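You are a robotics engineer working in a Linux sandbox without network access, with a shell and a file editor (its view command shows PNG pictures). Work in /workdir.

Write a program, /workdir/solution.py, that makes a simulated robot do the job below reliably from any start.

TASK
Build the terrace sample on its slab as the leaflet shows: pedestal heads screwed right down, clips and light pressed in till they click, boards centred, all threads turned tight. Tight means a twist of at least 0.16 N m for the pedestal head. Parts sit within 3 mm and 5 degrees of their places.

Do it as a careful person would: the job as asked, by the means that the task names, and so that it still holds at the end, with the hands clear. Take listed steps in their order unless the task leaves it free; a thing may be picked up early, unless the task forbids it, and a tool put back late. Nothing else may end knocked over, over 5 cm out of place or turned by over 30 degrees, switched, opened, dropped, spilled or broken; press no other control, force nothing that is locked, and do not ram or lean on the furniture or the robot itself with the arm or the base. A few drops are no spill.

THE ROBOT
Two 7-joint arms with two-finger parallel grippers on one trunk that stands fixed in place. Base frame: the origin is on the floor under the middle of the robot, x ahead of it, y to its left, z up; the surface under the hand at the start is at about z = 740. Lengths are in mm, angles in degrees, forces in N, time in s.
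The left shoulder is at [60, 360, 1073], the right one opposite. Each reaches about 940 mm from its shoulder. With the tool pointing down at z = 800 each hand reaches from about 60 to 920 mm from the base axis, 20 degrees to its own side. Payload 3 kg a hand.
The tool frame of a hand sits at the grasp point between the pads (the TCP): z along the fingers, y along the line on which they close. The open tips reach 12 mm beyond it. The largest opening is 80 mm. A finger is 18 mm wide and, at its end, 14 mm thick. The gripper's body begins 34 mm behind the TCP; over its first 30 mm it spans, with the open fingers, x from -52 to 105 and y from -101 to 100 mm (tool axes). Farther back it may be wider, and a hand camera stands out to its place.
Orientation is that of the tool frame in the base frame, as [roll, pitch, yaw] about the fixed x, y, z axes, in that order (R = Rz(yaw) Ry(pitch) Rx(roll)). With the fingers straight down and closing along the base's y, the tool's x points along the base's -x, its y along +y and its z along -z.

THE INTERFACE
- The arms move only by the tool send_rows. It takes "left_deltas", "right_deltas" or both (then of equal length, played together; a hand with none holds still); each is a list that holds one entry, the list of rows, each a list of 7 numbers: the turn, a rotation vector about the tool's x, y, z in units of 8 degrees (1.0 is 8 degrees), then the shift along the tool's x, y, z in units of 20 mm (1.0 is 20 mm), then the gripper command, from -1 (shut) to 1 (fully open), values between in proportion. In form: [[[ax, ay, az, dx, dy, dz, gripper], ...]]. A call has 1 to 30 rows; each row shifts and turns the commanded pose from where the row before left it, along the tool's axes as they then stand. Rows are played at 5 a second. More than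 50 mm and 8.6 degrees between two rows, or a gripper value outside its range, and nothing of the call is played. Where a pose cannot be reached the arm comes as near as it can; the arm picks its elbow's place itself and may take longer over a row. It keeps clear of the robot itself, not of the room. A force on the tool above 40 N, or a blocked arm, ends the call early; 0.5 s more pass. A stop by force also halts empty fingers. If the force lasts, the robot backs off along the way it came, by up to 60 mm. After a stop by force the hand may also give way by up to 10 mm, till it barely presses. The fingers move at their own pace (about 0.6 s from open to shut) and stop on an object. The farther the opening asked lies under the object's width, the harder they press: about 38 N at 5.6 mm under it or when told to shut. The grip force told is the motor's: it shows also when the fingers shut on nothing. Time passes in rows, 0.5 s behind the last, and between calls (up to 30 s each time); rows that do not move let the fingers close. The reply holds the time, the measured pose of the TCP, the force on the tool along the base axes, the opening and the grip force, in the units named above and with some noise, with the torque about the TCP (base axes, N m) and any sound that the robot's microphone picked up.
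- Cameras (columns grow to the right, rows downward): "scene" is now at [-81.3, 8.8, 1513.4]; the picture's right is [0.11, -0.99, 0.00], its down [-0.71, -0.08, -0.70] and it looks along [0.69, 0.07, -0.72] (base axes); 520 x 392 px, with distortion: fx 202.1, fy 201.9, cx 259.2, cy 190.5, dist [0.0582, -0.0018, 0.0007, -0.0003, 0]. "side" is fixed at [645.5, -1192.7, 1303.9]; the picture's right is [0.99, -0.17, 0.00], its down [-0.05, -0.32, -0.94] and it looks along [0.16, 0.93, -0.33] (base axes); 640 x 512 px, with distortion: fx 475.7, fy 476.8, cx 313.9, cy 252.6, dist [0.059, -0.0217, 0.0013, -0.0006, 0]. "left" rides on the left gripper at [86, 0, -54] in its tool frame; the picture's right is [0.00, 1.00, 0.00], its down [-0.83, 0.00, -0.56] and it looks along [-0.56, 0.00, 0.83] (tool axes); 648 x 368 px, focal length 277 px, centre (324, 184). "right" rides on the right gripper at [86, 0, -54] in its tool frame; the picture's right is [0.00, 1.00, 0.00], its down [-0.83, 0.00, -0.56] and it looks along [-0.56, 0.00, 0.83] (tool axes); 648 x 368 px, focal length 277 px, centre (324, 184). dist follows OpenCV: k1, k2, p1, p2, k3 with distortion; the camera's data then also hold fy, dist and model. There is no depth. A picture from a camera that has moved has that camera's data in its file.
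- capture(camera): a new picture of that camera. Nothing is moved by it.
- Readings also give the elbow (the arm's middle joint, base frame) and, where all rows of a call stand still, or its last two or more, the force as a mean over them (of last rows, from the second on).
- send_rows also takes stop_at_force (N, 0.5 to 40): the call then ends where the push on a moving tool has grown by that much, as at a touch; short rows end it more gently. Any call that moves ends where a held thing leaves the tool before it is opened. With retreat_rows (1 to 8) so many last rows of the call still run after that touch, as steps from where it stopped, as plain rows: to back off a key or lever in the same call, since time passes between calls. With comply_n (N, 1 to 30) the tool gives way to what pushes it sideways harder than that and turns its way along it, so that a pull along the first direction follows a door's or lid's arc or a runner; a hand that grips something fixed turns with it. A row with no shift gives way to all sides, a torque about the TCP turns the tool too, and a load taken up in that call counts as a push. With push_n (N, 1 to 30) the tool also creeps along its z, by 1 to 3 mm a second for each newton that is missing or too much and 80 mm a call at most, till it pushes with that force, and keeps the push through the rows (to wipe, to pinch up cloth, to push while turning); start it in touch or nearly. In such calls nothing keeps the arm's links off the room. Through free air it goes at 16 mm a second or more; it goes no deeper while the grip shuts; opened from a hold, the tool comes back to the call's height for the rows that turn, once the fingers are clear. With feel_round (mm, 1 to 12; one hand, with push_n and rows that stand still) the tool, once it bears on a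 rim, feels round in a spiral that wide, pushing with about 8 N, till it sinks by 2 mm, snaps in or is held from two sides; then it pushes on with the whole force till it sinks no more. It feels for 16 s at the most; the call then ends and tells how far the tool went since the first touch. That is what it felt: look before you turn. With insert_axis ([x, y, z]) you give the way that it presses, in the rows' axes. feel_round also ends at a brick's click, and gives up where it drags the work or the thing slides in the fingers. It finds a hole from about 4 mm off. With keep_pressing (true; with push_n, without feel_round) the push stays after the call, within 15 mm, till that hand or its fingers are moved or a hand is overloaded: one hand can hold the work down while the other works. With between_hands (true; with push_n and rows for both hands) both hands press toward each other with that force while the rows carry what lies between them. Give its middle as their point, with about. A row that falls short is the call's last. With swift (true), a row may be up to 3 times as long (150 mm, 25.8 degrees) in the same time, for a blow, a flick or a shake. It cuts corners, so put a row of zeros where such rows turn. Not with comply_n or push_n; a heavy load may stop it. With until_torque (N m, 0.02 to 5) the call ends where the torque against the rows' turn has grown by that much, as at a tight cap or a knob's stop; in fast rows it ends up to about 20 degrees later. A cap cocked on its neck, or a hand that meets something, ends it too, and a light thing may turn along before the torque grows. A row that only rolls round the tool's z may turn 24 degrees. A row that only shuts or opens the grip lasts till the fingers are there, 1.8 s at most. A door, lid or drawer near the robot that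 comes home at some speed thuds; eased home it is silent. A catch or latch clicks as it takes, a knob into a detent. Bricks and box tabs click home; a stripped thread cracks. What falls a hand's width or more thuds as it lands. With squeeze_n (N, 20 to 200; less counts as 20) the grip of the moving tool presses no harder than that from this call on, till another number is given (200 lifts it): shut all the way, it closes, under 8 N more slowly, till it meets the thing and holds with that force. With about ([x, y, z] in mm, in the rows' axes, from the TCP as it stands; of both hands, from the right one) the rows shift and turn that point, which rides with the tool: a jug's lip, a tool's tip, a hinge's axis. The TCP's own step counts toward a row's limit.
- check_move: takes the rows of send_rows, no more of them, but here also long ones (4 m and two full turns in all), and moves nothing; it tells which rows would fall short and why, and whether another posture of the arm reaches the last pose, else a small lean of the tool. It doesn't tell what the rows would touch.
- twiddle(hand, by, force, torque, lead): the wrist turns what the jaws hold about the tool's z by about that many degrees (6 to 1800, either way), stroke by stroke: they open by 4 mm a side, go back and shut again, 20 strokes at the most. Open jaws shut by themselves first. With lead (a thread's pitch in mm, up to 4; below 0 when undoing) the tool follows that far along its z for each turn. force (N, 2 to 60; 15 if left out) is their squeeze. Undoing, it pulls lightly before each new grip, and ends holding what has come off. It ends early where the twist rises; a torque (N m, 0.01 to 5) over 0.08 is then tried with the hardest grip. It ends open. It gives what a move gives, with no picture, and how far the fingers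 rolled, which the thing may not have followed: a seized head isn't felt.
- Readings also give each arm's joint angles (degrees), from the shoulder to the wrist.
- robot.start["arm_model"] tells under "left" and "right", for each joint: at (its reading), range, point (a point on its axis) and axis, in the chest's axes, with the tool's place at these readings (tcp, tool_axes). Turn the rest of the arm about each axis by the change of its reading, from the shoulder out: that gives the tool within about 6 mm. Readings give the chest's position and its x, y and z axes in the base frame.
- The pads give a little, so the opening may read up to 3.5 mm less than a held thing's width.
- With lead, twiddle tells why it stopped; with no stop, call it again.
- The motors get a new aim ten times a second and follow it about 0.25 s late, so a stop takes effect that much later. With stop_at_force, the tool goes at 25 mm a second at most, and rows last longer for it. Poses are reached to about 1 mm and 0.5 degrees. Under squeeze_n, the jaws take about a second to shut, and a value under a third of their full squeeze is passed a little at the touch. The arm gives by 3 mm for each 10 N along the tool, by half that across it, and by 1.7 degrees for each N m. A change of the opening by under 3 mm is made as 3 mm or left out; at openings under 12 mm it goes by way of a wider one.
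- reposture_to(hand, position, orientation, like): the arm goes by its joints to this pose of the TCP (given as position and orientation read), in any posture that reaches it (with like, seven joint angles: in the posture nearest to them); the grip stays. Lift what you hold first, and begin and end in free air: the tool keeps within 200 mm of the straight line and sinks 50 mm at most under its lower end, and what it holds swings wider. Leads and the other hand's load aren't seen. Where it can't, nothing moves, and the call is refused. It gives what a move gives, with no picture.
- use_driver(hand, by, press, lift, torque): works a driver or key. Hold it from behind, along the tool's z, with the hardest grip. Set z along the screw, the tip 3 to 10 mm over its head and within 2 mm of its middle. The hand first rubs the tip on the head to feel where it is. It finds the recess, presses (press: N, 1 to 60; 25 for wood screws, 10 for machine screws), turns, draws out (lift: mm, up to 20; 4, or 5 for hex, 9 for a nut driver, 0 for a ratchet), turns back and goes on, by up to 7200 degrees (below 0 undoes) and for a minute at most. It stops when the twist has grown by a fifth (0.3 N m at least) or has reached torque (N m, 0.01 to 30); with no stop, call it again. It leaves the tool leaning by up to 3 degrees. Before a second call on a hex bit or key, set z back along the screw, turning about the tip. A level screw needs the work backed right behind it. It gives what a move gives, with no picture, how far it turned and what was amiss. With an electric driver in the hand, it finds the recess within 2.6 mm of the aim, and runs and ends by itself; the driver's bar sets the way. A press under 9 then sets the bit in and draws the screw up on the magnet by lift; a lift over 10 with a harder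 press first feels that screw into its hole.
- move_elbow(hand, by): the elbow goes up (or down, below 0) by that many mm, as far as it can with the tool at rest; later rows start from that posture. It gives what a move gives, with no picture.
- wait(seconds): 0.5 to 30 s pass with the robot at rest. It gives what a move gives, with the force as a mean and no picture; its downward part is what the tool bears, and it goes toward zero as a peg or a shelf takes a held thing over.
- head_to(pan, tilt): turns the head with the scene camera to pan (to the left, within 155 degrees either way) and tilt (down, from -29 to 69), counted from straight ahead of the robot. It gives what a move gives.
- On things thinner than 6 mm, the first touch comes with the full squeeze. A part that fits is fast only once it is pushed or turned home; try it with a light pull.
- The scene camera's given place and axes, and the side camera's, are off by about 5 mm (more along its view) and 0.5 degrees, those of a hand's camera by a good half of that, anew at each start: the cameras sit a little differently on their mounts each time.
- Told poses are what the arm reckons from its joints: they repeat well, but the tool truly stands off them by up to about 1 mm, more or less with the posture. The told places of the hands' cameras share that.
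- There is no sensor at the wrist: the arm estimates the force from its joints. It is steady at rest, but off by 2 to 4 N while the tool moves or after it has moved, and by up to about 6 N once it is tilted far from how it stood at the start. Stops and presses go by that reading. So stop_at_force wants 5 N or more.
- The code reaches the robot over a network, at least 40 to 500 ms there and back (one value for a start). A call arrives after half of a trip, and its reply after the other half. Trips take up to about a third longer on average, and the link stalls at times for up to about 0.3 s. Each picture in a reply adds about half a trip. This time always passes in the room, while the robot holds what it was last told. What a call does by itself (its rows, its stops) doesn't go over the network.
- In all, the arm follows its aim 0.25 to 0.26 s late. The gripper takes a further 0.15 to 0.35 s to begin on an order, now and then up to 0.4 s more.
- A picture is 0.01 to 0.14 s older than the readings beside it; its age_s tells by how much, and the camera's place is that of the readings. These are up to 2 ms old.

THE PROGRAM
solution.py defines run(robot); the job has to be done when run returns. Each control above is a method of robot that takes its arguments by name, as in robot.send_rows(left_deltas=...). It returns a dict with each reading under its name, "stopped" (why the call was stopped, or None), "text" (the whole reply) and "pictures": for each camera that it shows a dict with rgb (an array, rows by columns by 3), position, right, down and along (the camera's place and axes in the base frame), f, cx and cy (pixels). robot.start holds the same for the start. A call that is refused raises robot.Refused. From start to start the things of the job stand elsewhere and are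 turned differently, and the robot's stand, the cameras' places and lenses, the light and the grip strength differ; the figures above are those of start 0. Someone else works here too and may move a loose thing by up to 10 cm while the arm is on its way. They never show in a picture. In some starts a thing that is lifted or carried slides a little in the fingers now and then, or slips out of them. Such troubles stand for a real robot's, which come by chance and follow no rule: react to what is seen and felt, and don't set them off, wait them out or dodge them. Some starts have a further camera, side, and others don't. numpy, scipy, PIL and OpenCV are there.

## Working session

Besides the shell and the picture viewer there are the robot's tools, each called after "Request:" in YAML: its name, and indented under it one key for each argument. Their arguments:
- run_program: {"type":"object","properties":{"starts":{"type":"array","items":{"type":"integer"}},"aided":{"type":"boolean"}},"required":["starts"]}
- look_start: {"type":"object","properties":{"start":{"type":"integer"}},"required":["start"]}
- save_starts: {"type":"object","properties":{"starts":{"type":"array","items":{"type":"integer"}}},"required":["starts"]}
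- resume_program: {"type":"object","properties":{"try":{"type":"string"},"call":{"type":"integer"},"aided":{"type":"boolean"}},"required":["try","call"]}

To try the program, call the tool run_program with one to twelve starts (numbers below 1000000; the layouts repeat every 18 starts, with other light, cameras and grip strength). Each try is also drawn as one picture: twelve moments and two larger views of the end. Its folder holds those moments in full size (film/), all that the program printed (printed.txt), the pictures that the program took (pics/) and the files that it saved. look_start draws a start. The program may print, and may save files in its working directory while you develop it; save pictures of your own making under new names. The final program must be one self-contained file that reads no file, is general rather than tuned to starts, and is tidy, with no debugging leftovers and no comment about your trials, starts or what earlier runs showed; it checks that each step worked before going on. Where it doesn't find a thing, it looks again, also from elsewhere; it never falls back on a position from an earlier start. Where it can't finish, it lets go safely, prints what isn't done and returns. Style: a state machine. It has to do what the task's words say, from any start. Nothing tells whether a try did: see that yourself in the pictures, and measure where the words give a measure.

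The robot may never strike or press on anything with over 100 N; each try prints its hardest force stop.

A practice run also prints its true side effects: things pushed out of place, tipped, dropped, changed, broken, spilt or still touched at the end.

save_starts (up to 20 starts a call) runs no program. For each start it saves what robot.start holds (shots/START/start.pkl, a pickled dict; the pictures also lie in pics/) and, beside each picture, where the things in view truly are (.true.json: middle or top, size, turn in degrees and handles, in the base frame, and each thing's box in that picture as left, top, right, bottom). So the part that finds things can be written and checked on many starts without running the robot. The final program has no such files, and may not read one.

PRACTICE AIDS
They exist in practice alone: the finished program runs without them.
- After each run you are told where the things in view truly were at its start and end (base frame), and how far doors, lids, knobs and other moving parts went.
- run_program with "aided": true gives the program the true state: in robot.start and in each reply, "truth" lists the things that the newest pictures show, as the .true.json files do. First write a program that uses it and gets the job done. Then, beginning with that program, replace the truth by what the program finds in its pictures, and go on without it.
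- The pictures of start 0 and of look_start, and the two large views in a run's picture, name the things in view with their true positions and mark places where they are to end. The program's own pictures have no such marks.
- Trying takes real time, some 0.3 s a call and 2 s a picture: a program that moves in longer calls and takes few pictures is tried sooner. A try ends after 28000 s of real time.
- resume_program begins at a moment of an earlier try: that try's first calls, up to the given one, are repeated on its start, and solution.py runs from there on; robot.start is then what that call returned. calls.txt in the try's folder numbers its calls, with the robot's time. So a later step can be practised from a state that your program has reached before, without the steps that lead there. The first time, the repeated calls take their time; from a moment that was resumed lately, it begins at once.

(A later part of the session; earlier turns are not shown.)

```bash
cd /workdir && cat dev/p6_job.py
```

```text
# ---------------------------------------------------------------- the job

HOVER = 70.0            # how high over its place a part is held for a last look
CLEARANCE = 22.0        # between a travelling hand or its load and the things under it
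HELD_FAST = 16.0        # N: a part that takes more to lift is caught on something
PRESS_LIMIT = 29.0      # N, on a held part, which may slide in the fingers
PUSH_LIMIT = 33.0       # N, with the fingertips on its top
PITCH, STROKE = 4.0, 250.0
TIGHT = 0.45            # N m: well over what is asked, as the reading is noisy
CENTRED = 0.9           # mm
PATIENCE = 14           # how often a state may be entered for one seat


class State(Enum):
    FIND_SLAB = auto()
    CALIBRATE = auto()
    SURVEY = auto()
    DRAW_SLAB = auto()
    CHOOSE = auto()
    SEARCH = auto()
    FIND_FALLEN = auto()
    DRAG = auto()
    TIP_OVER = auto()
    SIGHT = auto()
    GRASP = auto()
    CARRY = auto()
    TURN_OVER = auto()
    LOWER = auto()
    PRESS = auto()
    RELEASE = auto()
    SCREW = auto()
    PUSH = auto()
    CHECK = auto()
    RETURN_SLAB = auto()
    CENTRE = auto()
    RECOVER = auto()
    GIVE_UP = auto()
    PARK = auto()
    DONE = auto()


class Job:
    """The state machine. Each state is the method of its name, which returns the next state or raises Trouble."""

    def __init__(self, robot):
        self.link = Link(robot)
        self.arms = [Arm(self.link, side) for side in ("left", "right")]
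        self.world = World()
        self.seats = leaflet_steps()
        self.stage = State.FIND_SLAB    # where to go on after a setback
        self.seat = self.plan = None    # the seat being filled, and how
        self.vacated = []               # (kind, place) of the parts taken so far
        self.lost = None                # the part that fell, where it was last known to be
        self.visits = Counter()         # of each state, for each seat
        self.shot = None                # the newest picture

    def run(self):
        state = State.FIND_SLAB
        while state is not State.DONE:
            state = self.step(state)

    def step(self, state):
        ending = state in (State.GIVE_UP, State.PARK)
        self.visits[state, self.seat] += 1
        if self.visits[state, self.seat] > PATIENCE and not ending:
            return State.GIVE_UP
        try:
            return getattr(self, state.name.lower())()
        except Trouble as trouble:
            print(f"{state.name}: {trouble}")
            if ending:
                return State.PARK if state is State.GIVE_UP else State.DONE
            self.visits[State.RECOVER, self.seat] += trouble.weight - 1
            return State.RECOVER

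    # ------------------------------------------------------------ moves and looks that several states share

    def parking(self, arm):
        return pose((450, 480 * arm.sign, 1000), DOWN)

    def travel(self, arm, goal, rest=0, land=True):
        """Bring a hand to a pose, over everything that lies between. If it isn't to land, it stays that high."""
        ceiling = self.world.ceiling(arm.aim[:3, 3], goal[:3, 3]) + CLEARANCE

        def lack(tool):
            lowest = lowest_point(tool, arm.opening)
            if arm.load:
                lowest = min(lowest, apply(tool @ arm.load.local, arm.load.kind.skin)[:, 2].min())
            return max(0.0, ceiling - lowest)

        ends = [shift(z=lack(tool)) @ tool for tool in (arm.aim, goal)]
        dip = int(max(map(lack, arm.line(*ends, 45))))      # a leaning hand may reach lower while it turns
        arm.move(*(shift(z=dip) @ end for end in ends), *[goal] * land, rest=rest)

    def make_room_for(self, arm):
        for other in self.arms:
            if other is not arm and norm((other.aim - self.parking(other))[:3, 3]) > 10:
                self.travel(other, self.parking(other))

    def unwind(self, arm):
        """Bring an empty hand to where the upper arm stands upright, and take the plain posture there."""
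        self.travel(arm, pose((560, 450 * arm.sign, 1000), DOWN))
        arm.unwind()

    def viewpoint(self, arm, point, distance, axes):
        """From where to look at a point: farther off if the hand has no room at that distance. None if from nowhere."""
        for further in range(0, 200, 25):
            tool = arm.view(point, distance + further, axes)
            if tool is None or self.world.room(tool, arm.opening, self.world.obstacles()) > 10:
                return tool
        return None

    def look(self, arm, point, distance, axes=None):
        tool = self.viewpoint(arm, point, distance, arm.facing(point) if axes is None else axes)
        if tool is None:
            raise Trouble(f"the {arm.side} camera can't get a view of {np.round(point)}")
        self.make_room_for(arm)
        self.travel(arm, tool, rest=2)
        if abs(arm.read("joint angles")[2]) > WOUND_UP and not arm.load:
            self.unwind(arm)
            self.travel(arm, tool, rest=2)
        self.shot = arm.shoot()
        return self.shot

    def nearer_arm(self, point):
        return min(self.arms, key=lambda arm: norm(point - arm.shoulder))

    def overviews(self):
        """Pictures of the table, from several places and in several turns."""
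        for x, y, distance, yaw in ((730, -270, 370, 90), (730, 370, 370, -90), (690, 40, 330, 30), (600, -230, 250, 0),
                                    (840, -290, 280, 60), (840, 380, 280, -60), (690, -470, 330, 0), (690, 90, 300, -100)):
            point = np.array([x, y, self.world.table])
            yield self.look(self.nearer_arm(point), point, distance, turn("z", yaw) @ DOWN)

    def look_round(self, point, distance):
        """Pictures of a point from three sides, or from those of them that the hand gets to."""
        arm = self.nearer_arm(point)
        views = [arm.facing(point, yaw * arm.sign) for yaw in (85, -5, -95)]
        views = [axes for axes in views if self.viewpoint(arm, point, distance, axes) is not None]
        return [self.look(arm, point, distance, axes) for axes in views]

    def find_slab_again(self, arm):
        """Bring the slab's pose up to date from the newest picture, or else from a wider view."""
        if not self.world.track(self.shot) and not self.world.track(self.look(arm, self.world.slab.middle, 330)):
            raise Trouble("the slab can't be made out")

    def lose(self, part, how):
        """Note that a part has to be found anew, and return the trouble to raise."""
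        part.pass_to(None)
        self.lost = part
        self.world.parts = [other for other in self.world.parts if other is not part]
        return Trouble(f"the {part.kind.name} {how}")

    def place_of(self, seat):
        return (seat.on.part if seat.on else self.world.slab).pose @ seat.local

    @property
    def goal(self):
        return self.place_of(self.seat) if self.plan.resting_place is None else self.plan.resting_place

    # ------------------------------------------------------------ getting ready

    def find_slab(self):
        first = [arm.shoot(self.link.robot.start["pictures"][arm.side]) for arm in self.arms]
        for shot in itertools.chain(first, self.overviews()):
            for place in spot(shot, SLAB, TABLE_Z)[:2]:
                result = fit([shot], Part(SLAB, place), [], (8, 8, 0.5, 0, 0, 3), mount_slack=MOUNT_SLACK)
                if result.good and result.count > 60:
                    self.world.slab = Part(SLAB, result.pose)
                    self.world.parts = [self.world.slab]
                    return State.CALIBRATE
        raise Trouble("the slab isn't to be seen")

    def calibrate(self):
        """Find how each camera truly sits on its hand, from three views of the slab."""
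        slab = self.world.slab
        for arm, height_slack in zip(self.arms, (0.6, 0.3)):
            arm.mount = np.eye(4)
            shots = [self.look(arm, slab.middle, distance, arm.facing(slab.at, yaw * arm.sign, lean))
                     for yaw, lean, distance in ((60, 10, 230), (0, 15, 300), (-60, 0, 220))]
            places = [slab.pose] + [place for shot in shots for place in spot(shot, SLAB, slab.at[2])[:1]]
            result = max((fit(shots, Part(SLAB, place), [], (8, 8, height_slack, 0, 0, 2), reach, mount_slack=MOUNT_SLACK)
                          for place in places for reach in (12, 24)), key=lambda result: result.share)
            if result.share < 0.65:
                raise Trouble("the views of the slab don't agree")
            slab.pose, arm.mount = result.pose, result.mount
        self.world.table, self.world.slab_home = slab.at[2], slab.pose
        return State.SURVEY

    def survey(self):
        """Look over the table. Both joists are sought longest, as each has its own seat."""
        self.stage = State.SURVEY
        for number, shot in enumerate(self.overviews(), 1):
            self.world.scan(shot, *(LOOSE_KINDS if number <= 2 else self.missing_kinds()))
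            if not any(kind is JOIST or number < 4 for kind in self.missing_kinds()):
                break
        return State.DRAW_SLAB

    def studs_in_reach(self, slab_place, spare):
        hold = HEAD.holds[0].tool(HEAD.opening)
        points = [(slab_place @ seat.local @ hold)[:3, 3] for seat in self.seats if seat.kind is HEAD]
        return all(max(arm.spare_reach(pose(point, arm.facing(point))) for arm in self.arms) > spare for point in points)

    def together(self, way, rows, **options):
        """Shift both hands alike. Tells whether the move was stopped."""
        shifts = [pose(np.multiply(way, row / rows)) for row in range(1, rows + 1)]
        deltas = {f"{arm.side}_deltas": arm.rows([step @ arm.aim for step in shifts]) for arm in self.arms}
        stopped = self.link.send(**deltas, **options)
        if stopped:
            for arm in self.arms:
                arm.aim = arm.pose
        return bool(stopped)

    def draw_slab(self):
        """Draw the slab nearer by its two front pedestals, till an upright hand reaches every stud."""
        self.stage, slab = State.DRAW_SLAB, self.world.slab
        if self.studs_in_reach(slab.pose, 4):
            return State.CHOOSE
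        pull = next((mm for mm in range(10, 130, 5) if self.studs_in_reach(shift(-mm) @ slab.pose, 10)), 130)
        for arm in self.arms:
            over = slab.pose @ flat(-88, 80 * arm.sign, 90, -90 * arm.sign) @ pose(axes=DOWN)
            arm.opening = 58
            self.travel(arm, shift(y=120 * arm.sign, z=30) @ over)
            arm.move(over, rest=1)
        if self.together((0, 0, -47), 8, stop_at_force=TOUCH + 3):
            raise Trouble("a finger met a pedestal")
        for arm in self.arms:
            arm.opening = 0
        self.together((0, 0, 0), 4, squeeze_n=200)
        held = all(abs(arm.width - 41.5) < 4 for arm in self.arms)
        if held:
            self.together((-pull, 0, 0), pull // 5)
            slab.pose = shift(-pull) @ slab.pose
        for arm in self.arms:
            arm.opening = 58
        self.together((0, 0, 0), 4)
        self.together((0, 0, 60), 3)
        self.look(self.arms[1], slab.middle, 260)
        self.find_slab_again(self.arms[1])
        if not self.studs_in_reach(slab.pose, 4):
            raise Trouble("the slab didn't follow")
        return State.CHOOSE

    # ------------------------------------------------------------ fetching a part

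    def choose(self):
        """Pick the next seat, and the part, hand and hold for it."""
        self.stage, self.plan = State.CHOOSE, None
        self.seat = next((seat for seat in self.seats if seat.part is None), None)
        if self.seat is None:
            return State.RETURN_SLAB
        parts, goal = self.candidates(), self.place_of(self.seat)
        if not parts:
            return State.SEARCH
        dropped = [part for part in parts if part is self.lost]
        self.plan = best_plan(self.world, self.arms, dropped, goal) or best_plan(self.world, self.arms, parts, goal)
        if self.plan is None and self.seat.kind is not JOIST:
            self.plan = self.relay_plan(parts, goal)
        elif self.plan is None and 45 < tilt(parts[0].pose) < 135:
            return State.TIP_OVER
        if self.plan is None or len(self.plan.part.misses) >= (2 if self.plan.room(self.world) < 3 else 4):
            return State.DRAG
        return State.SIGHT

    def candidates(self):
        """The parts that may fill the seat. A joist goes to the seat on its own side, which an upright hand reaches."""
        parts = sorted(self.world.loose(self.seat.kind), key=lambda part: norm(part.at - self.place_of(self.seat)[:3, 3]))
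        return parts[:1] if self.seat.kind is JOIST else parts

    def resting_places(self, part):
        """Free places where a part can be put down: on the slab's middle, or where something was taken from."""
        kind, points = part.kind, self.world.obstacles(part)
        places = [self.world.slab.pose @ shift(z=SLAB_TOP)] if kind in (HEAD, PAD) else []
        places += [place for taken, place in self.vacated if taken is kind]
        for place in places:
            if not Part(kind, place).covers(points[points[:, 2] > place[2, 3] + 3], 4).any():
                yield place
        spots = [place[:3, 3] for _, place in self.vacated if place[2, 3] < self.world.table + 3 and tilt(place) < 1]
        spots = [spot for spot in spots if np.hypot(*(points - spot)[:, :2].T).min() > kind.size[0] + 20]
        slants = (0,) if kind.period else kind.tilts * part.fallen
        for slant, spot, yaw in itertools.product(slants, spots[:8], range(0, 360, 45)):
            axes = turn("z", yaw) @ turn("y", slant)
            yield pose(spot - UP * (kind.skin @ axes[2]).min(), axes)

    def relay_plan(self, parts, goal):
        """Where a part can't be brought to its seat in one go: a plan to put it down where it can be taken better."""
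        for part in parts:
            for place in self.resting_places(part):
                if best_plan(self.world, self.arms, [Part(part.kind, place)], goal):
                    plan = best_plan(self.world, self.arms, [part], place)
                    if plan:
                        plan.resting_place = place
                        return plan
        return None

    def search(self):
        world, kind = self.world, self.seat.kind
        for shot in self.overviews():
            world.review(shot, world.loose(*LOOSE_KINDS))
            world.scan(shot, *self.missing_kinds())
            if world.loose(kind):
                return State.CHOOSE
        self.lost = Part(kind, world.slab.pose)
        return State.FIND_FALLEN

    def find_fallen(self):
        """Look for a part in whatever way it lies: first where it was lost, then all over the table."""
        world, part = self.world, self.lost
        for arm in self.arms:
            arm.opening = 80    # shut fingers would hide the same spot from every side
        for x, y in (part.middle[:2], (640, -230), (800, -270), (640, 60), (640, 370), (800, 390), (700, -450)):
< truncated lines 314-541 >
..."
        plan, giver, part = self.plan, self.plan.arm, self.plan.part
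        kind, hold = part.kind, Hold(max(3, plan.hold.height))
        free = taker = next(arm for arm in self.arms if arm is not giver)
        self.unwind(taker)
        self.travel(giver, pose(self.world.slab.at + 250 * UP, turn("x", -90 * giver.sign) @ DOWN), rest=2)
        actual = part.pose if plan.from_below else kind.turned_over(part.pose)
        actual = min((actual @ spin("z", angle) for angle in kind.turns), key=lambda place: place[:3, 0] @ giver.aim[:3, 0])
        taker.opening = min(80, kind.opening + 16)
        tool = actual @ hold.tool(taker.opening) @ shift(30 + part.local[0, 3] if kind.period else 0)
        try:
            self.travel(taker, tool @ shift(z=-70))
            if taker.approach(tool @ shift(z=-35), tool, step=5):
                raise Trouble(f"a finger met the {kind.name}")
            taker.grip(0)
            if abs(taker.width - kind.width) > 3.5:
                raise Trouble(f"the jaws didn't close on the {kind.name}")
            part.pass_to(taker)
            part.pose, taker.load, giver.load = actual, part, None
            plan.arm, plan.hold, plan.resting_place, free = taker, hold, None, giver
        finally:
            free.grip(80)
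            free.move(free.aim @ shift(z=-70), step=18)
            self.make_room_for(plan.arm)
        return State.CARRY

    def lower(self):
        """Let the part down till it bears, wriggling it off any rim. After a setback, try a little to each side too."""
        arm, kind = self.plan.arm, self.plan.part.kind
        tool, rise = self.home_tool()
        seated = self.plan.resting_place is None
        deepest, enough = tool[2, 3] + rise - 3, tool[2, 3] + max(rise, seated * kind.rest) + 2
        self.link.snaps = 0
        arm.move(shift(z=kind.entry + 35) @ tool, step=30)
        for x, y in ((0, 0), (2.5, 0), (-2.5, 0), (0, 2.5), (0, -2.5))[:5 if self.plan.setbacks else 1]:
            aimed = pose(tool[:3, :3] @ (x, y, 0) * (1, 1, 0)) @ tool
            arm.approach(shift(z=kind.entry + 8) @ aimed, shift(z=rise - 3) @ aimed, step=3)
            if seated and not self.link.snaps and arm.pose[2, 3] > enough:
                arm.wriggle()
                arm.move(shift(z=min(0, deepest - arm.aim[2, 3])) @ arm.aim, step=2.5, stop_at_force=TOUCH - 2)
            if self.link.snaps or arm.pose[2, 3] < enough:
                return State.PRESS if kind.stem and seated and not rise else State.RELEASE
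            if arm.move(shift(z=kind.entry + 14) @ aimed, step=5, stop_at_force=HELD_FAST):
                break
        raise Trouble(f"the {kind.name} doesn't go into its place")

    def press_down(self, arm, limit):
        """Press till a click. Under load the hand drifts away from its shoulder, so it is steered against that."""
        inward = -turn("z", arm.bearing(arm.pose[:3, 3]))[:, 0]
        for _ in range(12):
            force = arm.read("force") - arm.free_force
            if self.link.snaps or force[2] > limit:
                break
            arm.move(pose(2.5 * (0.15 * inward - UP) + 0.08 * force * (1, 1, 0)) @ arm.aim)
        arm.move(arm.pose, step=8)

    def press(self):
        self.press_down(self.plan.arm, PRESS_LIMIT)
        return State.RELEASE

    def release(self):
        """Ease the hand up a little, so that the fingertips don't scrape as they open, and let go."""
        arm, part = self.plan.arm, self.plan.part
        seated = self.plan.resting_place is None
        self.plan.fast = part.kind.stem > 0 and self.link.snaps > 0
        arm.move(shift(z=max(0.0, (arm.pose - arm.aim)[2, 3]) + 0.8) @ arm.aim)
        arm.load = None
        part.pass_to(self.world.slab if seated else None)
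        arm.grip(part.kind.opening)
        if seated and part.kind is HEAD:
            return State.SCREW
        part.pose = self.goal @ spin("z", self.plan.turn)
        arm.move(arm.aim @ shift(z=-35), step=18)
        return State.CHECK if seated else State.CHOOSE

    def screw(self):
        """Turn the head down stroke by stroke, with a grip so light that it slips before the slab would turn."""
        arm, head = self.plan.arm, self.plan.part
        lowest = (self.goal @ HEAD.holds[0].tool(HEAD.opening))[:3, 3]
        height = max(0.0, head.at[2] - self.goal[2, 3])
        reach = {hand: hand.spare_reach(pose(lowest, hand.facing(lowest))) for hand in self.arms}
        if reach[arm] < min(3, max(reach.values())):
            arm.move(arm.aim @ shift(z=-55), step=18)
            arm = self.plan.arm = max(reach, key=reach.get)
            self.make_room_for(arm)
        at_head = norm(arm.aim[:3, 3] - lowest - height * UP) < 15
        upright = pose(lowest + height * UP, turn("z", arm.angles(arm.aim)[0]) @ DOWN if at_head else arm.facing(lowest))
        arm.opening = HEAD.opening
        if not at_head:
            self.travel(arm, shift(z=60) @ upright)
            if arm.approach(shift(z=45) @ upright, upright, step=5):
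                raise Trouble("a finger met the head")
        arm.move(upright)
        if tilt(arm.pose) < 177:
            raise Trouble("the hand doesn't stand upright over the head")
        first_yaw = arm.middle_yaw(lowest) + STROKE / 2
        for _ in range(9):
            arm.roll(arm.angles(arm.aim)[0] - first_yaw)
            arm.grip(0, squeeze=20)
            if abs(arm.width - HEAD.width) > 3.5:
                raise Trouble("the jaws didn't close on the head")
            stopped = arm.roll(STROKE, min(height, PITCH * STROKE / 360), until_torque=TIGHT)
            self.plan.fast = stopped and first_yaw - arm.angles(arm.pose)[0] < 30
            height = max(0.0, arm.aim[2, 3] - lowest[2])
            arm.grip(HEAD.opening)
            if self.plan.fast:
                head.pose = self.goal
                arm.move(shift(z=55) @ arm.aim, step=18)
                return State.CHECK
        raise Trouble("the head doesn't get tight")

    def push(self):
        """Press home, with the shut fingertips, a part that sits in its hole but wasn't heard to click."""
        arm, part = self.plan.arm, self.plan.part
        top = Part(TOUCH_POINT, pose(self.goal[:3, 3] + part.kind.size[2] * UP))
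        plan = best_plan(self.world, [arm], [top], top.pose)
        if plan is None:
            raise Trouble(f"the {part.kind.name} is out of reach")
        arm.opening, self.link.snaps = 0, 0
        self.travel(arm, shift(z=35) @ plan.tool)
        met = arm.approach(shift(z=15) @ plan.tool, shift(z=-8) @ plan.tool, step=3)
        if met:
            self.press_down(arm, PUSH_LIMIT)
        self.plan.fast = met and (self.link.snaps > 0 or arm.pose[2, 3] < plan.tool[2, 3] + 0.5)
        arm.move(shift(z=35) @ arm.aim, step=18)
        arm.opening, part.pose = part.kind.opening, self.goal
        if not self.plan.fast:
            raise self.lose(part, "doesn't go home")
        return State.CHECK

    def check(self):
        """See that the part sits where it belongs; if it doesn't seem to, look from another side as well."""
        world, arm, part = self.world, self.plan.arm, self.plan.part
        kind = part.kind
        for aside in (0, 50):
            place = slid_toward(kind, self.goal, part.pose)
            axes = arm.aim[:3, :3] if kind.period and not aside else arm.facing(place[:3, 3], aside * arm.sign)
            self.look(arm, apply(place, (0, 0, kind.size[2] / 2)), kind.view, axes)
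            self.find_slab_again(arm)
            place = slid_toward(kind, self.goal, part.pose) @ spin("z", self.plan.turn)
            result = world.find_over(self.shot, part, place)
            miss = misplacement(kind, place, result.pose)
            if result.good and norm(miss) < 2.3:
                break
        part.pose = result.pose
        if not result.good:
            raise self.lose(part, "isn't at its place")
        if norm(miss[:2]) < 2.5 and (kind is HEAD or kind.stem) and (miss[2] > 4 or not self.plan.fast):
            return State.SCREW if kind is HEAD else State.PUSH
        if norm(miss) > 2.3 and not self.plan.fast:
            part.pass_to(None)
            raise Trouble(f"the {kind.name} doesn't sit in its place")
        part.pose, self.seat.part = slid_toward(kind, place, result.pose), part
        self.lost = None
        world.refine(self.shot, part)
        if kind in BOARDS:
            self.centre_board(self.seat)
        return State.CHOOSE

    def centre_board(self, seat):
        """Push a board along its clips till both ends stand out alike."""
        world, board = self.world, seat.part
        for attempt in range(4):
            result = fit([self.shot], board, world.parts, (5, 1, 0.3, 0, 0, 0.7), 10, riders=self.riders(seat))
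            if not result.good:
                self.look_at_sample(self.arms[attempt % 2])
                continue
            self.shift_with_riders(seat, result.pose)
            place = self.place_of(seat)
            off = (inverse(place) @ board.pose)[0, 3]
            if abs(off) < CENTRED + 0.2 * attempt:
                return
            outward = place[:3, 0] * np.sign(off)
            end = place[:3, 3] + outward * (BOARD.size[0] + 9) + 20 * UP
            arm = self.nearer_arm(end)
            tool = pose(end, turn("z", heading(outward) + 180) @ DOWN)
            self.make_room_for(arm)
            arm.opening = 0
            beside = pose(outward * (abs(off) + 6)) @ tool
            self.travel(arm, shift(z=25) @ beside)
            if arm.move(beside, step=5, stop_at_force=TOUCH):
                raise Trouble(f"a finger met the {board.kind.name}")
            arm.move(pose(2 * outward) @ tool, step=1.5, rest=1)
            arm.move(pose(outward * (outward @ (tool - arm.pose)[:3, 3])) @ arm.aim, step=1, rest=1)
            arm.move(beside, shift(z=40) @ beside, step=15)
            self.shift_with_riders(seat, pose(-abs(off) * outward) @ board.pose)
            arm.opening = BOARD.opening
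            self.look_at_sample(arm)
        raise Trouble(f"the {board.kind.name} isn't centred")

    def look_at_sample(self, arm):
        """A picture that shows the ends of the boards together with the label and the front pedestals."""
        self.look(arm, self.world.slab.at + 40 * UP, 320)
        self.find_slab_again(arm)

    def riders(self, seat):
        return [other.part for other in self.seats if other.on is seat and other.part]

    def shift_with_riders(self, seat, place):
        change = place @ inverse(seat.part.pose)
        for part in (seat.part, *self.riders(seat)):
            part.pose = change @ part.pose

    # ------------------------------------------------------------ finishing

    def return_slab(self):
        """Push the slab back to about where it stood."""
        self.stage, slab = State.RETURN_SLAB, self.world.slab
        way = (inverse(slab.pose) @ self.world.slab_home)[0, 3]
        if way < 30:
            return State.CENTRE
        arm = self.nearer_arm(slab.at)
        self.make_room_for(arm)
        behind = slab.pose @ pose((-SLAB.size[0] - 17, 0, 21.5), turn("y", -12) @ DOWN)
        ahead = slab.pose[:3, 0]
        arm.opening = 80
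        self.travel(arm, pose(35 * UP - 25 * ahead) @ behind)
        if arm.move(behind, step=5, stop_at_force=TOUCH):
            raise Trouble("a finger met the slab")
        arm.move(pose((way - 5) * ahead) @ behind, step=3)
        arm.move(pose(15 * UP - 25 * ahead) @ arm.aim, step=10)
        slab.pose = pose((way - 15) * ahead) @ slab.pose
        self.look_at_sample(arm)
        if norm(slab.at - self.world.slab_home[:3, 3]) > 35:
            raise Trouble("the slab didn't go back")
        return State.CENTRE

    def centre(self):
        """A last look at the boards, which pressing in the light or pushing the slab may have shifted."""
        self.stage = State.CENTRE
        self.look_at_sample(self.nearer_arm(self.world.slab.at))
        for seat in self.seats:
            if seat.kind in BOARDS:
                self.centre_board(seat)
        return State.PARK

    def may_have_clicked(self, part):
        """Whether a held part is so far in its hole that it could lift what it sits in."""
        off = part.at - self.place_of(self.seat)[:3, 3]
        return part.kind.stem and norm(off) < 15 and (self.link.snaps > 0 or off[2] < part.kind.rest + 2)

    def recover(self):
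        """Get the hands free after a setback, and take up the step again."""
        self.link.call("wait", seconds=1)
        for arm in self.arms:
            arm.aim = arm.pose
            if arm.holds_load:
                if self.may_have_clicked(arm.load):
                    return State.RELEASE
                if not arm.move(shift(z=30) @ arm.aim, step=5, stop_at_force=HELD_FAST):
                    self.plan.setbacks += 1
                    if self.plan.setbacks >= 2:
                        self.plan.resting_place = self.way_back()
                        arm.load.misses.append(self.plan.hold)
                    return State.CARRY
                if norm(arm.load.at - self.goal[:3, 3]) < 15:
                    return State.RELEASE
                arm.load.pass_to(None)
            elif arm.load:
                self.lose(arm.load, "fell")
            arm.load = None
            if arm.width > 5 and arm.opening < arm.width - 2:
                arm.grip(min(80, arm.width + 10))
            if arm.aim[2, 3] < self.world.table + 170:
                arm.move(arm.aim @ shift(z=-50), step=15)
        if self.lost and self.lost not in self.world.parts:
            return State.FIND_FALLEN
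        unchecked = self.plan and self.plan.part.bearer is self.world.slab and self.seat.part is None
        return State.CHECK if unchecked else self.stage

    def give_up(self):
        """Tell what is left undone, and bring what is held back over the place that it came from."""
        left = [seat.kind.name for seat in self.seats if seat.part is None]
        print("Not done:", ", ".join(left) or "putting the slab back and the last centring of the boards")
        for arm in self.arms:
            arm.aim = arm.pose
            free = arm.holds_load and not self.may_have_clicked(arm.load)
            if free and not arm.move(shift(z=30) @ arm.aim, step=5, stop_at_force=HELD_FAST):
                self.plan.resting_place = self.way_back()
                self.travel(arm, shift(z=25) @ self.home_tool()[0])
        return State.PARK

    def park(self):
        """Set down what is still held, and take the hands away."""
        for arm in self.arms:
            if arm.holds_load:
                arm.move(shift(z=self.world.table - 3 - arm.load.skin[:, 2].min()) @ arm.aim, step=4, stop_at_force=TOUCH)
            arm.load = None
            if arm.opening < arm.width - 2:
                arm.grip(min(80, arm.width + 10))
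            self.travel(arm, self.parking(arm))
        return State.DONE


def run(robot):
    Job(robot).run()
```

```bash
cd /workdir && sed -n 312,545p dev/p6_job.py
```

```text
            arm.opening = 80    # shut fingers would hide the same spot from every side
        for x, y in (part.middle[:2], (640, -230), (800, -270), (640, 60), (640, 370), (800, 390), (700, -450)):
            part.pose = flat(x, y, world.table)
            shots = self.look_round(part.middle, 310)
            for shot in shots[1:2]:
                world.track(shot)
                world.review(shot, world.loose(*LOOSE_KINDS))
            guesses = world.guesses(shots, part.kind.guises, part.middle, 190)
            apart = [guess for index, guess in enumerate(guesses)
                     if all(norm(guess.middle - other.middle) > 45 for other in guesses[:index])]
            if any(self.make_out(part, guess.middle) for guess in apart[:2]):
                break
        else:
            self.lost = None
            raise Trouble(f"no {part.kind.name} is to be seen", weight=5)
        miss = misplacement(part.kind, self.place_of(self.seat), part.pose)
        if self.plan and self.plan.part is part and not part.fallen and norm(miss[:2]) < 2.5:
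            self.plan.resting_place = None
            part.pass_to(world.slab)
            return State.CHECK
        return State.CHOOSE

    def make_out(self, part, near):
        """See from close by how a part lies that isn't among the known ones, and add it to them if it is there."""
        guises = part.kind.guises
        for _ in range(2):
            place = self.world.stray(self.look_round(near, guises[0].view), guises, near)
            if place is None:
                break
            expected, near = near, Part(part.kind, place).middle
            if norm(near - expected) < 15 + part.kind.size[0]:     # else not all views show it well
                part.pose = place
                self.world.parts.append(part)
                return True
        return False

    def missing_kinds(self):
        """The kinds of which fewer parts are known than the sample takes."""
        needed = [HOLDER] + [seat.kind for seat in self.seats]
        return [kind for kind in LOOSE_KINDS if sum(part.kind is kind for part in self.world.parts) < needed.count(kind)]

    def find_again(self, arm, part, axes=None):
        """Look closely at a loose part and its neighbours."""
        world, kind = self.world, part.kind
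        if part.fallen:
            world.parts.remove(part)
            if not self.make_out(part, part.middle):
                raise self.lose(part, "isn't where it was")
            self.make_room_for(arm)
            return
        if axes is None and kind.period:
            axes = min((part.pose[:3, :3] @ turn("z", angle) @ DOWN for angle in kind.turns),
                       key=lambda axes: abs(arm.swing(pose(part.at, axes))))
        shot = self.look(arm, part.middle, kind.view, axes)
        near = [other for other in world.loose(*LOOSE_KINDS) if other is not part and norm(other.at - part.at) < 150]
        world.review(shot, near)
        result = world.refit(shot, part, 12)
        part.pose = result.pose
        if not result.good:
            world.parts.remove(part)
        elif kind is BOARD:
            part.kind = world.board_kind(shot, part)
        elif kind is CLIP and part is not self.lost and world.shows_stem(shot, part.pose):
            raise self.lose(part, "stands upside down")
        world.scan(shot, *self.missing_kinds())
        if not result.good and result.share > 0.35 and not world.loose(kind):
            raise self.lose(part, "doesn't lie as it did")
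        if not result.good or part.kind is not kind:
            raise Trouble(f"the {kind.name} isn't where it was")

    def way_out(self, arm, part):
        """Where to shift a part so that it can be grasped best; out to the side, where no free way is enough."""
        place, points = part.pose, self.world.obstacles(part)
        points = points[points[:, 2] > part.at[2] + 3]
        beside_slab = np.array([self.world.slab.at[0], 480 * arm.sign, part.at[2]])
        options = [(math.inf, 34 * unit(beside_slab - part.at))]
        for angle in range(0, 360, 45):
            way = turn("z", arm.bearing(part.at) + angle)[:, 0]
            for length in (20, 45, 70):
                part.pose = pose(length * way) @ place
                if part.covers(points, 1).any() or part.middle[0] < TABLE_X[0] + 55:
                    break
                part.pose = pose((length - 9) * way) @ place
                plan = best_plan(self.world, self.arms, [part], self.place_of(self.seat))
                if plan:
                    options.append((plan.cost + length, length * way))
                    break
        part.pose = place
        return min(options, key=lambda option: option[0])[1]

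    def stroke(self, arm, tool, way, depth, give):
        """Feel for a top down to that depth with the shut fingertips, press till the arm gives so far, and go along."""
        arm.opening = 0
        self.travel(arm, shift(z=13) @ tool)
        if arm.move(shift(z=-depth) @ tool, step=2, stop_at_force=TOUCH):
            arm.move(shift(z=-give) @ arm.aim, pose(way - give * UP) @ arm.aim, step=4)
        arm.move(shift(z=30) @ arm.aim, step=10)

    def drag(self):
        """Shift a part that can't be grasped where it lies, with the shut fingertips on its top."""
        world = self.world
        nearest = min(self.candidates(), key=lambda part: norm(part.at - self.nearer_arm(part.at).shoulder))
        part = self.plan.part if self.plan else nearest
        arm = self.nearer_arm(part.at)
        self.find_again(arm, part)
        before, way = part.at, self.way_out(arm, part)
        if part.kind is JOIST:
            way = 22 * unit(way)    # a finger that slid on to its edge would roll it over
        for top in part.drag_points(way):
            plan = best_plan(world, [arm], [top], pose(way) @ top.pose)
            if plan:
                break
        else:
            raise Trouble(f"the {part.kind.name} is out of reach")
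        self.stroke(arm, plan.tool, way, depth=max(10, top.at[2] - part.middle[2]), give=9)
        if part.fallen:
            part.misses.clear()
            raise self.lose(part, "had to be shifted")
        world.parts.remove(part)
        world.scan(self.look(arm, part.middle + way, 280), *self.missing_kinds())
        if any(norm(other.at - before) < 4 for other in world.loose(part.kind)):
            raise Trouble(f"the {part.kind.name} didn't follow the fingers")
        return State.CHOOSE

    def tip_over(self):
        """Roll a joist that lies on its side over by its upper edge: first away from the strips, so they come on top."""
        joist = self.candidates()[0]
        arm, way = self.nearer_arm(joist.at), unit(joist.pose[:3, 2] * (-1, -1, 0))
        if self.visits[State.TIP_OVER, self.seat] % 3 != 1:
            way = -way
        self.lose(joist, "lies on its side")
        edge = Part(TOUCH_POINT, pose(joist.middle + JOIST.size[2] / 2 * way + JOIST.size[1] * UP))
        plan = best_plan(self.world, [arm], [edge], pose(40 * way) @ edge.pose)
        if plan is None:
            raise Trouble("the joist is out of reach")
        tips = apply(plan.tool, [(x, y, TIP) for x in (-9, 9) for y in (-FINGER, FINGER)])
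        overlap = ((edge.at - tips) @ way).max()
        self.make_room_for(arm)
        self.stroke(arm, pose((overlap - 9) * way) @ plan.tool, 34 * way, depth=16, give=4)
        return State.FIND_FALLEN

    def sight(self):
        """See from close by where the part lies now, and settle on the hold."""
        plan, kind = self.plan, self.plan.part.kind
        plan.arm.opening = kind.opening
        self.find_again(plan.arm, plan.part, plan.tool[:3, :3])
        better = best_plan(self.world, [plan.arm], [plan.part], self.goal)
        if better is None:
            raise Trouble(f"the fingers have no room at the {kind.name}")
        plan.hold, plan.turn = better.hold, better.turn
        return State.GRASP

    def grasp(self):
        plan, arm, part = self.plan, self.plan.arm, self.plan.part
        part.misses.append(plan.hold)
        tool = plan.centred_tool(self.world)
        skin = apply(inverse(tool), part.skin)
        near = tool @ shift(z=skin[abs(skin[:, 0]) < 20, 2].min() - TIP - 10)
        self.travel(arm, near)
        if part.kind in BOARDS and len(part.misses) < 3 and not self.world.runs_through(arm.shoot(), part):
            raise Trouble(f"the {part.kind.name} has been moved")
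        if arm.approach(near, tool, step=5) and norm(arm.pose[:3, 3] - tool[:3, 3]) > 2:
            if not part.kind.period and not part.fallen:
                tips = [(x, side * (arm.opening + FINGER) / 2, TIP) for x in (-12, 0, 12) for side in (-1, 1)]
                part.bumps.append(apply(arm.pose, tips))
            raise Trouble(f"a finger met something beside the {part.kind.name}")
        arm.grip(0)
        if abs(arm.width - (part.kind.stem if plan.from_below and part.kind.stem else part.kind.width)) > 3.5:
            raise Trouble(f"the jaws didn't close on the {part.kind.name}")
        part.misses.pop()
        self.vacated.append((part.kind, part.pose))
        part.pose = part.pose @ spin("z", plan.turn)
        part.pass_to(arm)
        part.local = shift(y=-apply(part.local, (0, 0, plan.hold.height + 7))[1]) @ part.local
        arm.load = part
        if arm.move(shift(z=20) @ arm.aim, step=5, stop_at_force=HELD_FAST):
            raise Trouble(f"the {part.kind.name} is caught")
        return State.CARRY

    # ------------------------------------------------------------ putting it in its place

    def best_placing(self, place):
        """How the load, as it now sits in the fingers, is best brought to a place: (cost, turn, rise)."""
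        arm, part = self.plan.arm, self.plan.part
        return best_turn(self.world, arm, part.kind, place, inverse(part.local), self.world.obstacles(),
                         placing=True, leeway=5)

    def home_tool(self):
        """The tool's pose with its load at the goal, and how far over that the fingers have to stay."""
        arm, part = self.plan.arm, self.plan.part
        cost, angle, rise = self.best_placing(self.goal)
        if cost == math.inf:
            raise Trouble(f"the {arm.side} hand has no room at the {part.kind.name}'s place")
        self.plan.turn = angle
        return self.goal @ spin("z", angle) @ inverse(part.local), rise

    def way_back(self):
        """Where the load can be set down again: where it came from, or else at another free place."""
        origin = self.vacated[-1][1]
        places = itertools.chain([origin], self.resting_places(self.plan.part))
        return next((place for place in places if self.best_placing(place)[0] < math.inf), origin)

    def carry(self):
        """Bring the part over its place, and see both of them in one picture."""
        world, arm, part = self.world, self.plan.arm, self.plan.part
        if self.plan.from_below and self.plan.resting_place is None:
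            return State.TURN_OVER
        tool, _ = self.home_tool()
        aside = np.zeros(3)
        if part.kind.period and self.plan.resting_place is None:
            across = self.goal[:3, 1]
            toward = arm.shoulder if part.kind is JOIST else apply(world.slab.pose, (-20, 0, 0))
            aside = 80 * across * np.sign(across @ (toward - self.goal[:3, 3]))
        hover = pose(aside + HOVER * UP) @ tool
        inward = (hover - arm.aim)[0, 3]
        if part.kind in BOARDS and inward > 20:     # away from the table's edge first
            self.travel(arm, shift(inward) @ arm.aim, land=False)
        self.travel(arm, hover, rest=2)
        self.shot = arm.shoot()
        part.pose = world.fit_in_hand(self.shot, part)
        if part.kind in BOARDS and world.shows_groove(self.shot, part):
            return State.TURN_OVER
        if self.plan.resting_place is None:
            self.find_slab_again(arm)
            if self.seat.on:
                world.refine(self.shot, self.seat.on.part)
        return State.LOWER

    def turn_over(self):
        """Pass a part that is held upside down to the other hand, which takes it from the opposite side."""
        plan, giver, part = self.plan, self.plan.arm, self.plan.part
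        kind, hold = part.kind, Hold(max(3, plan.hold.height))
        free = taker = next(arm for arm in self.arms if arm is not giver)
        self.unwind(taker)
```

View /workdir/runs/079_start319/film.png

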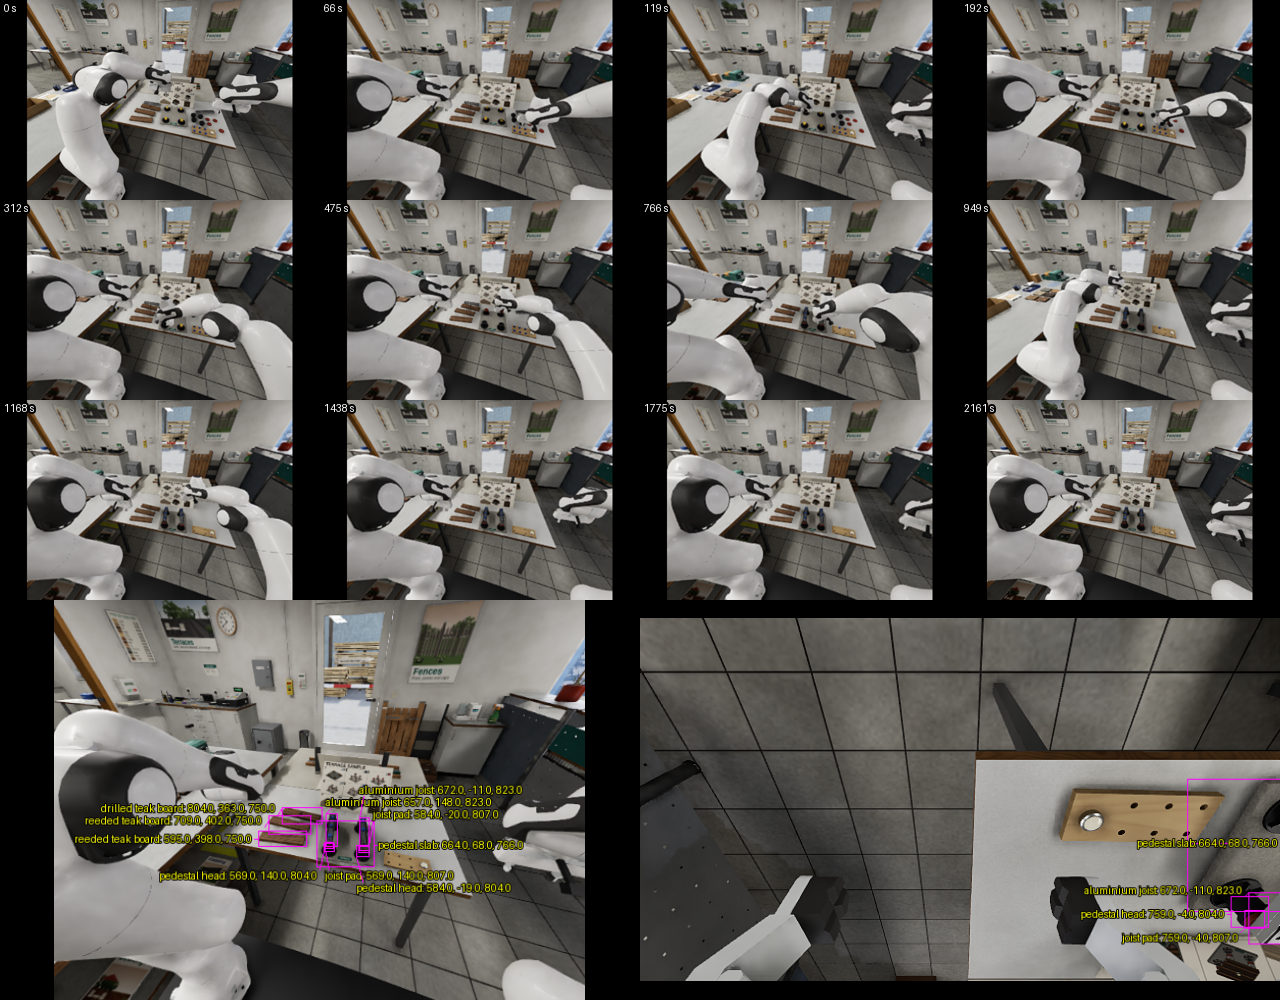

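```bash
cd /workdir && grep -n "left the tool\|wait" runs/079_start319/calls.txt | cut -c1-260 | head
```

```text
412:412 743.1 s wait
528:528 1019.9 s wait
702:702 1402.0 s wait
863:863 1781.6 s wait
```

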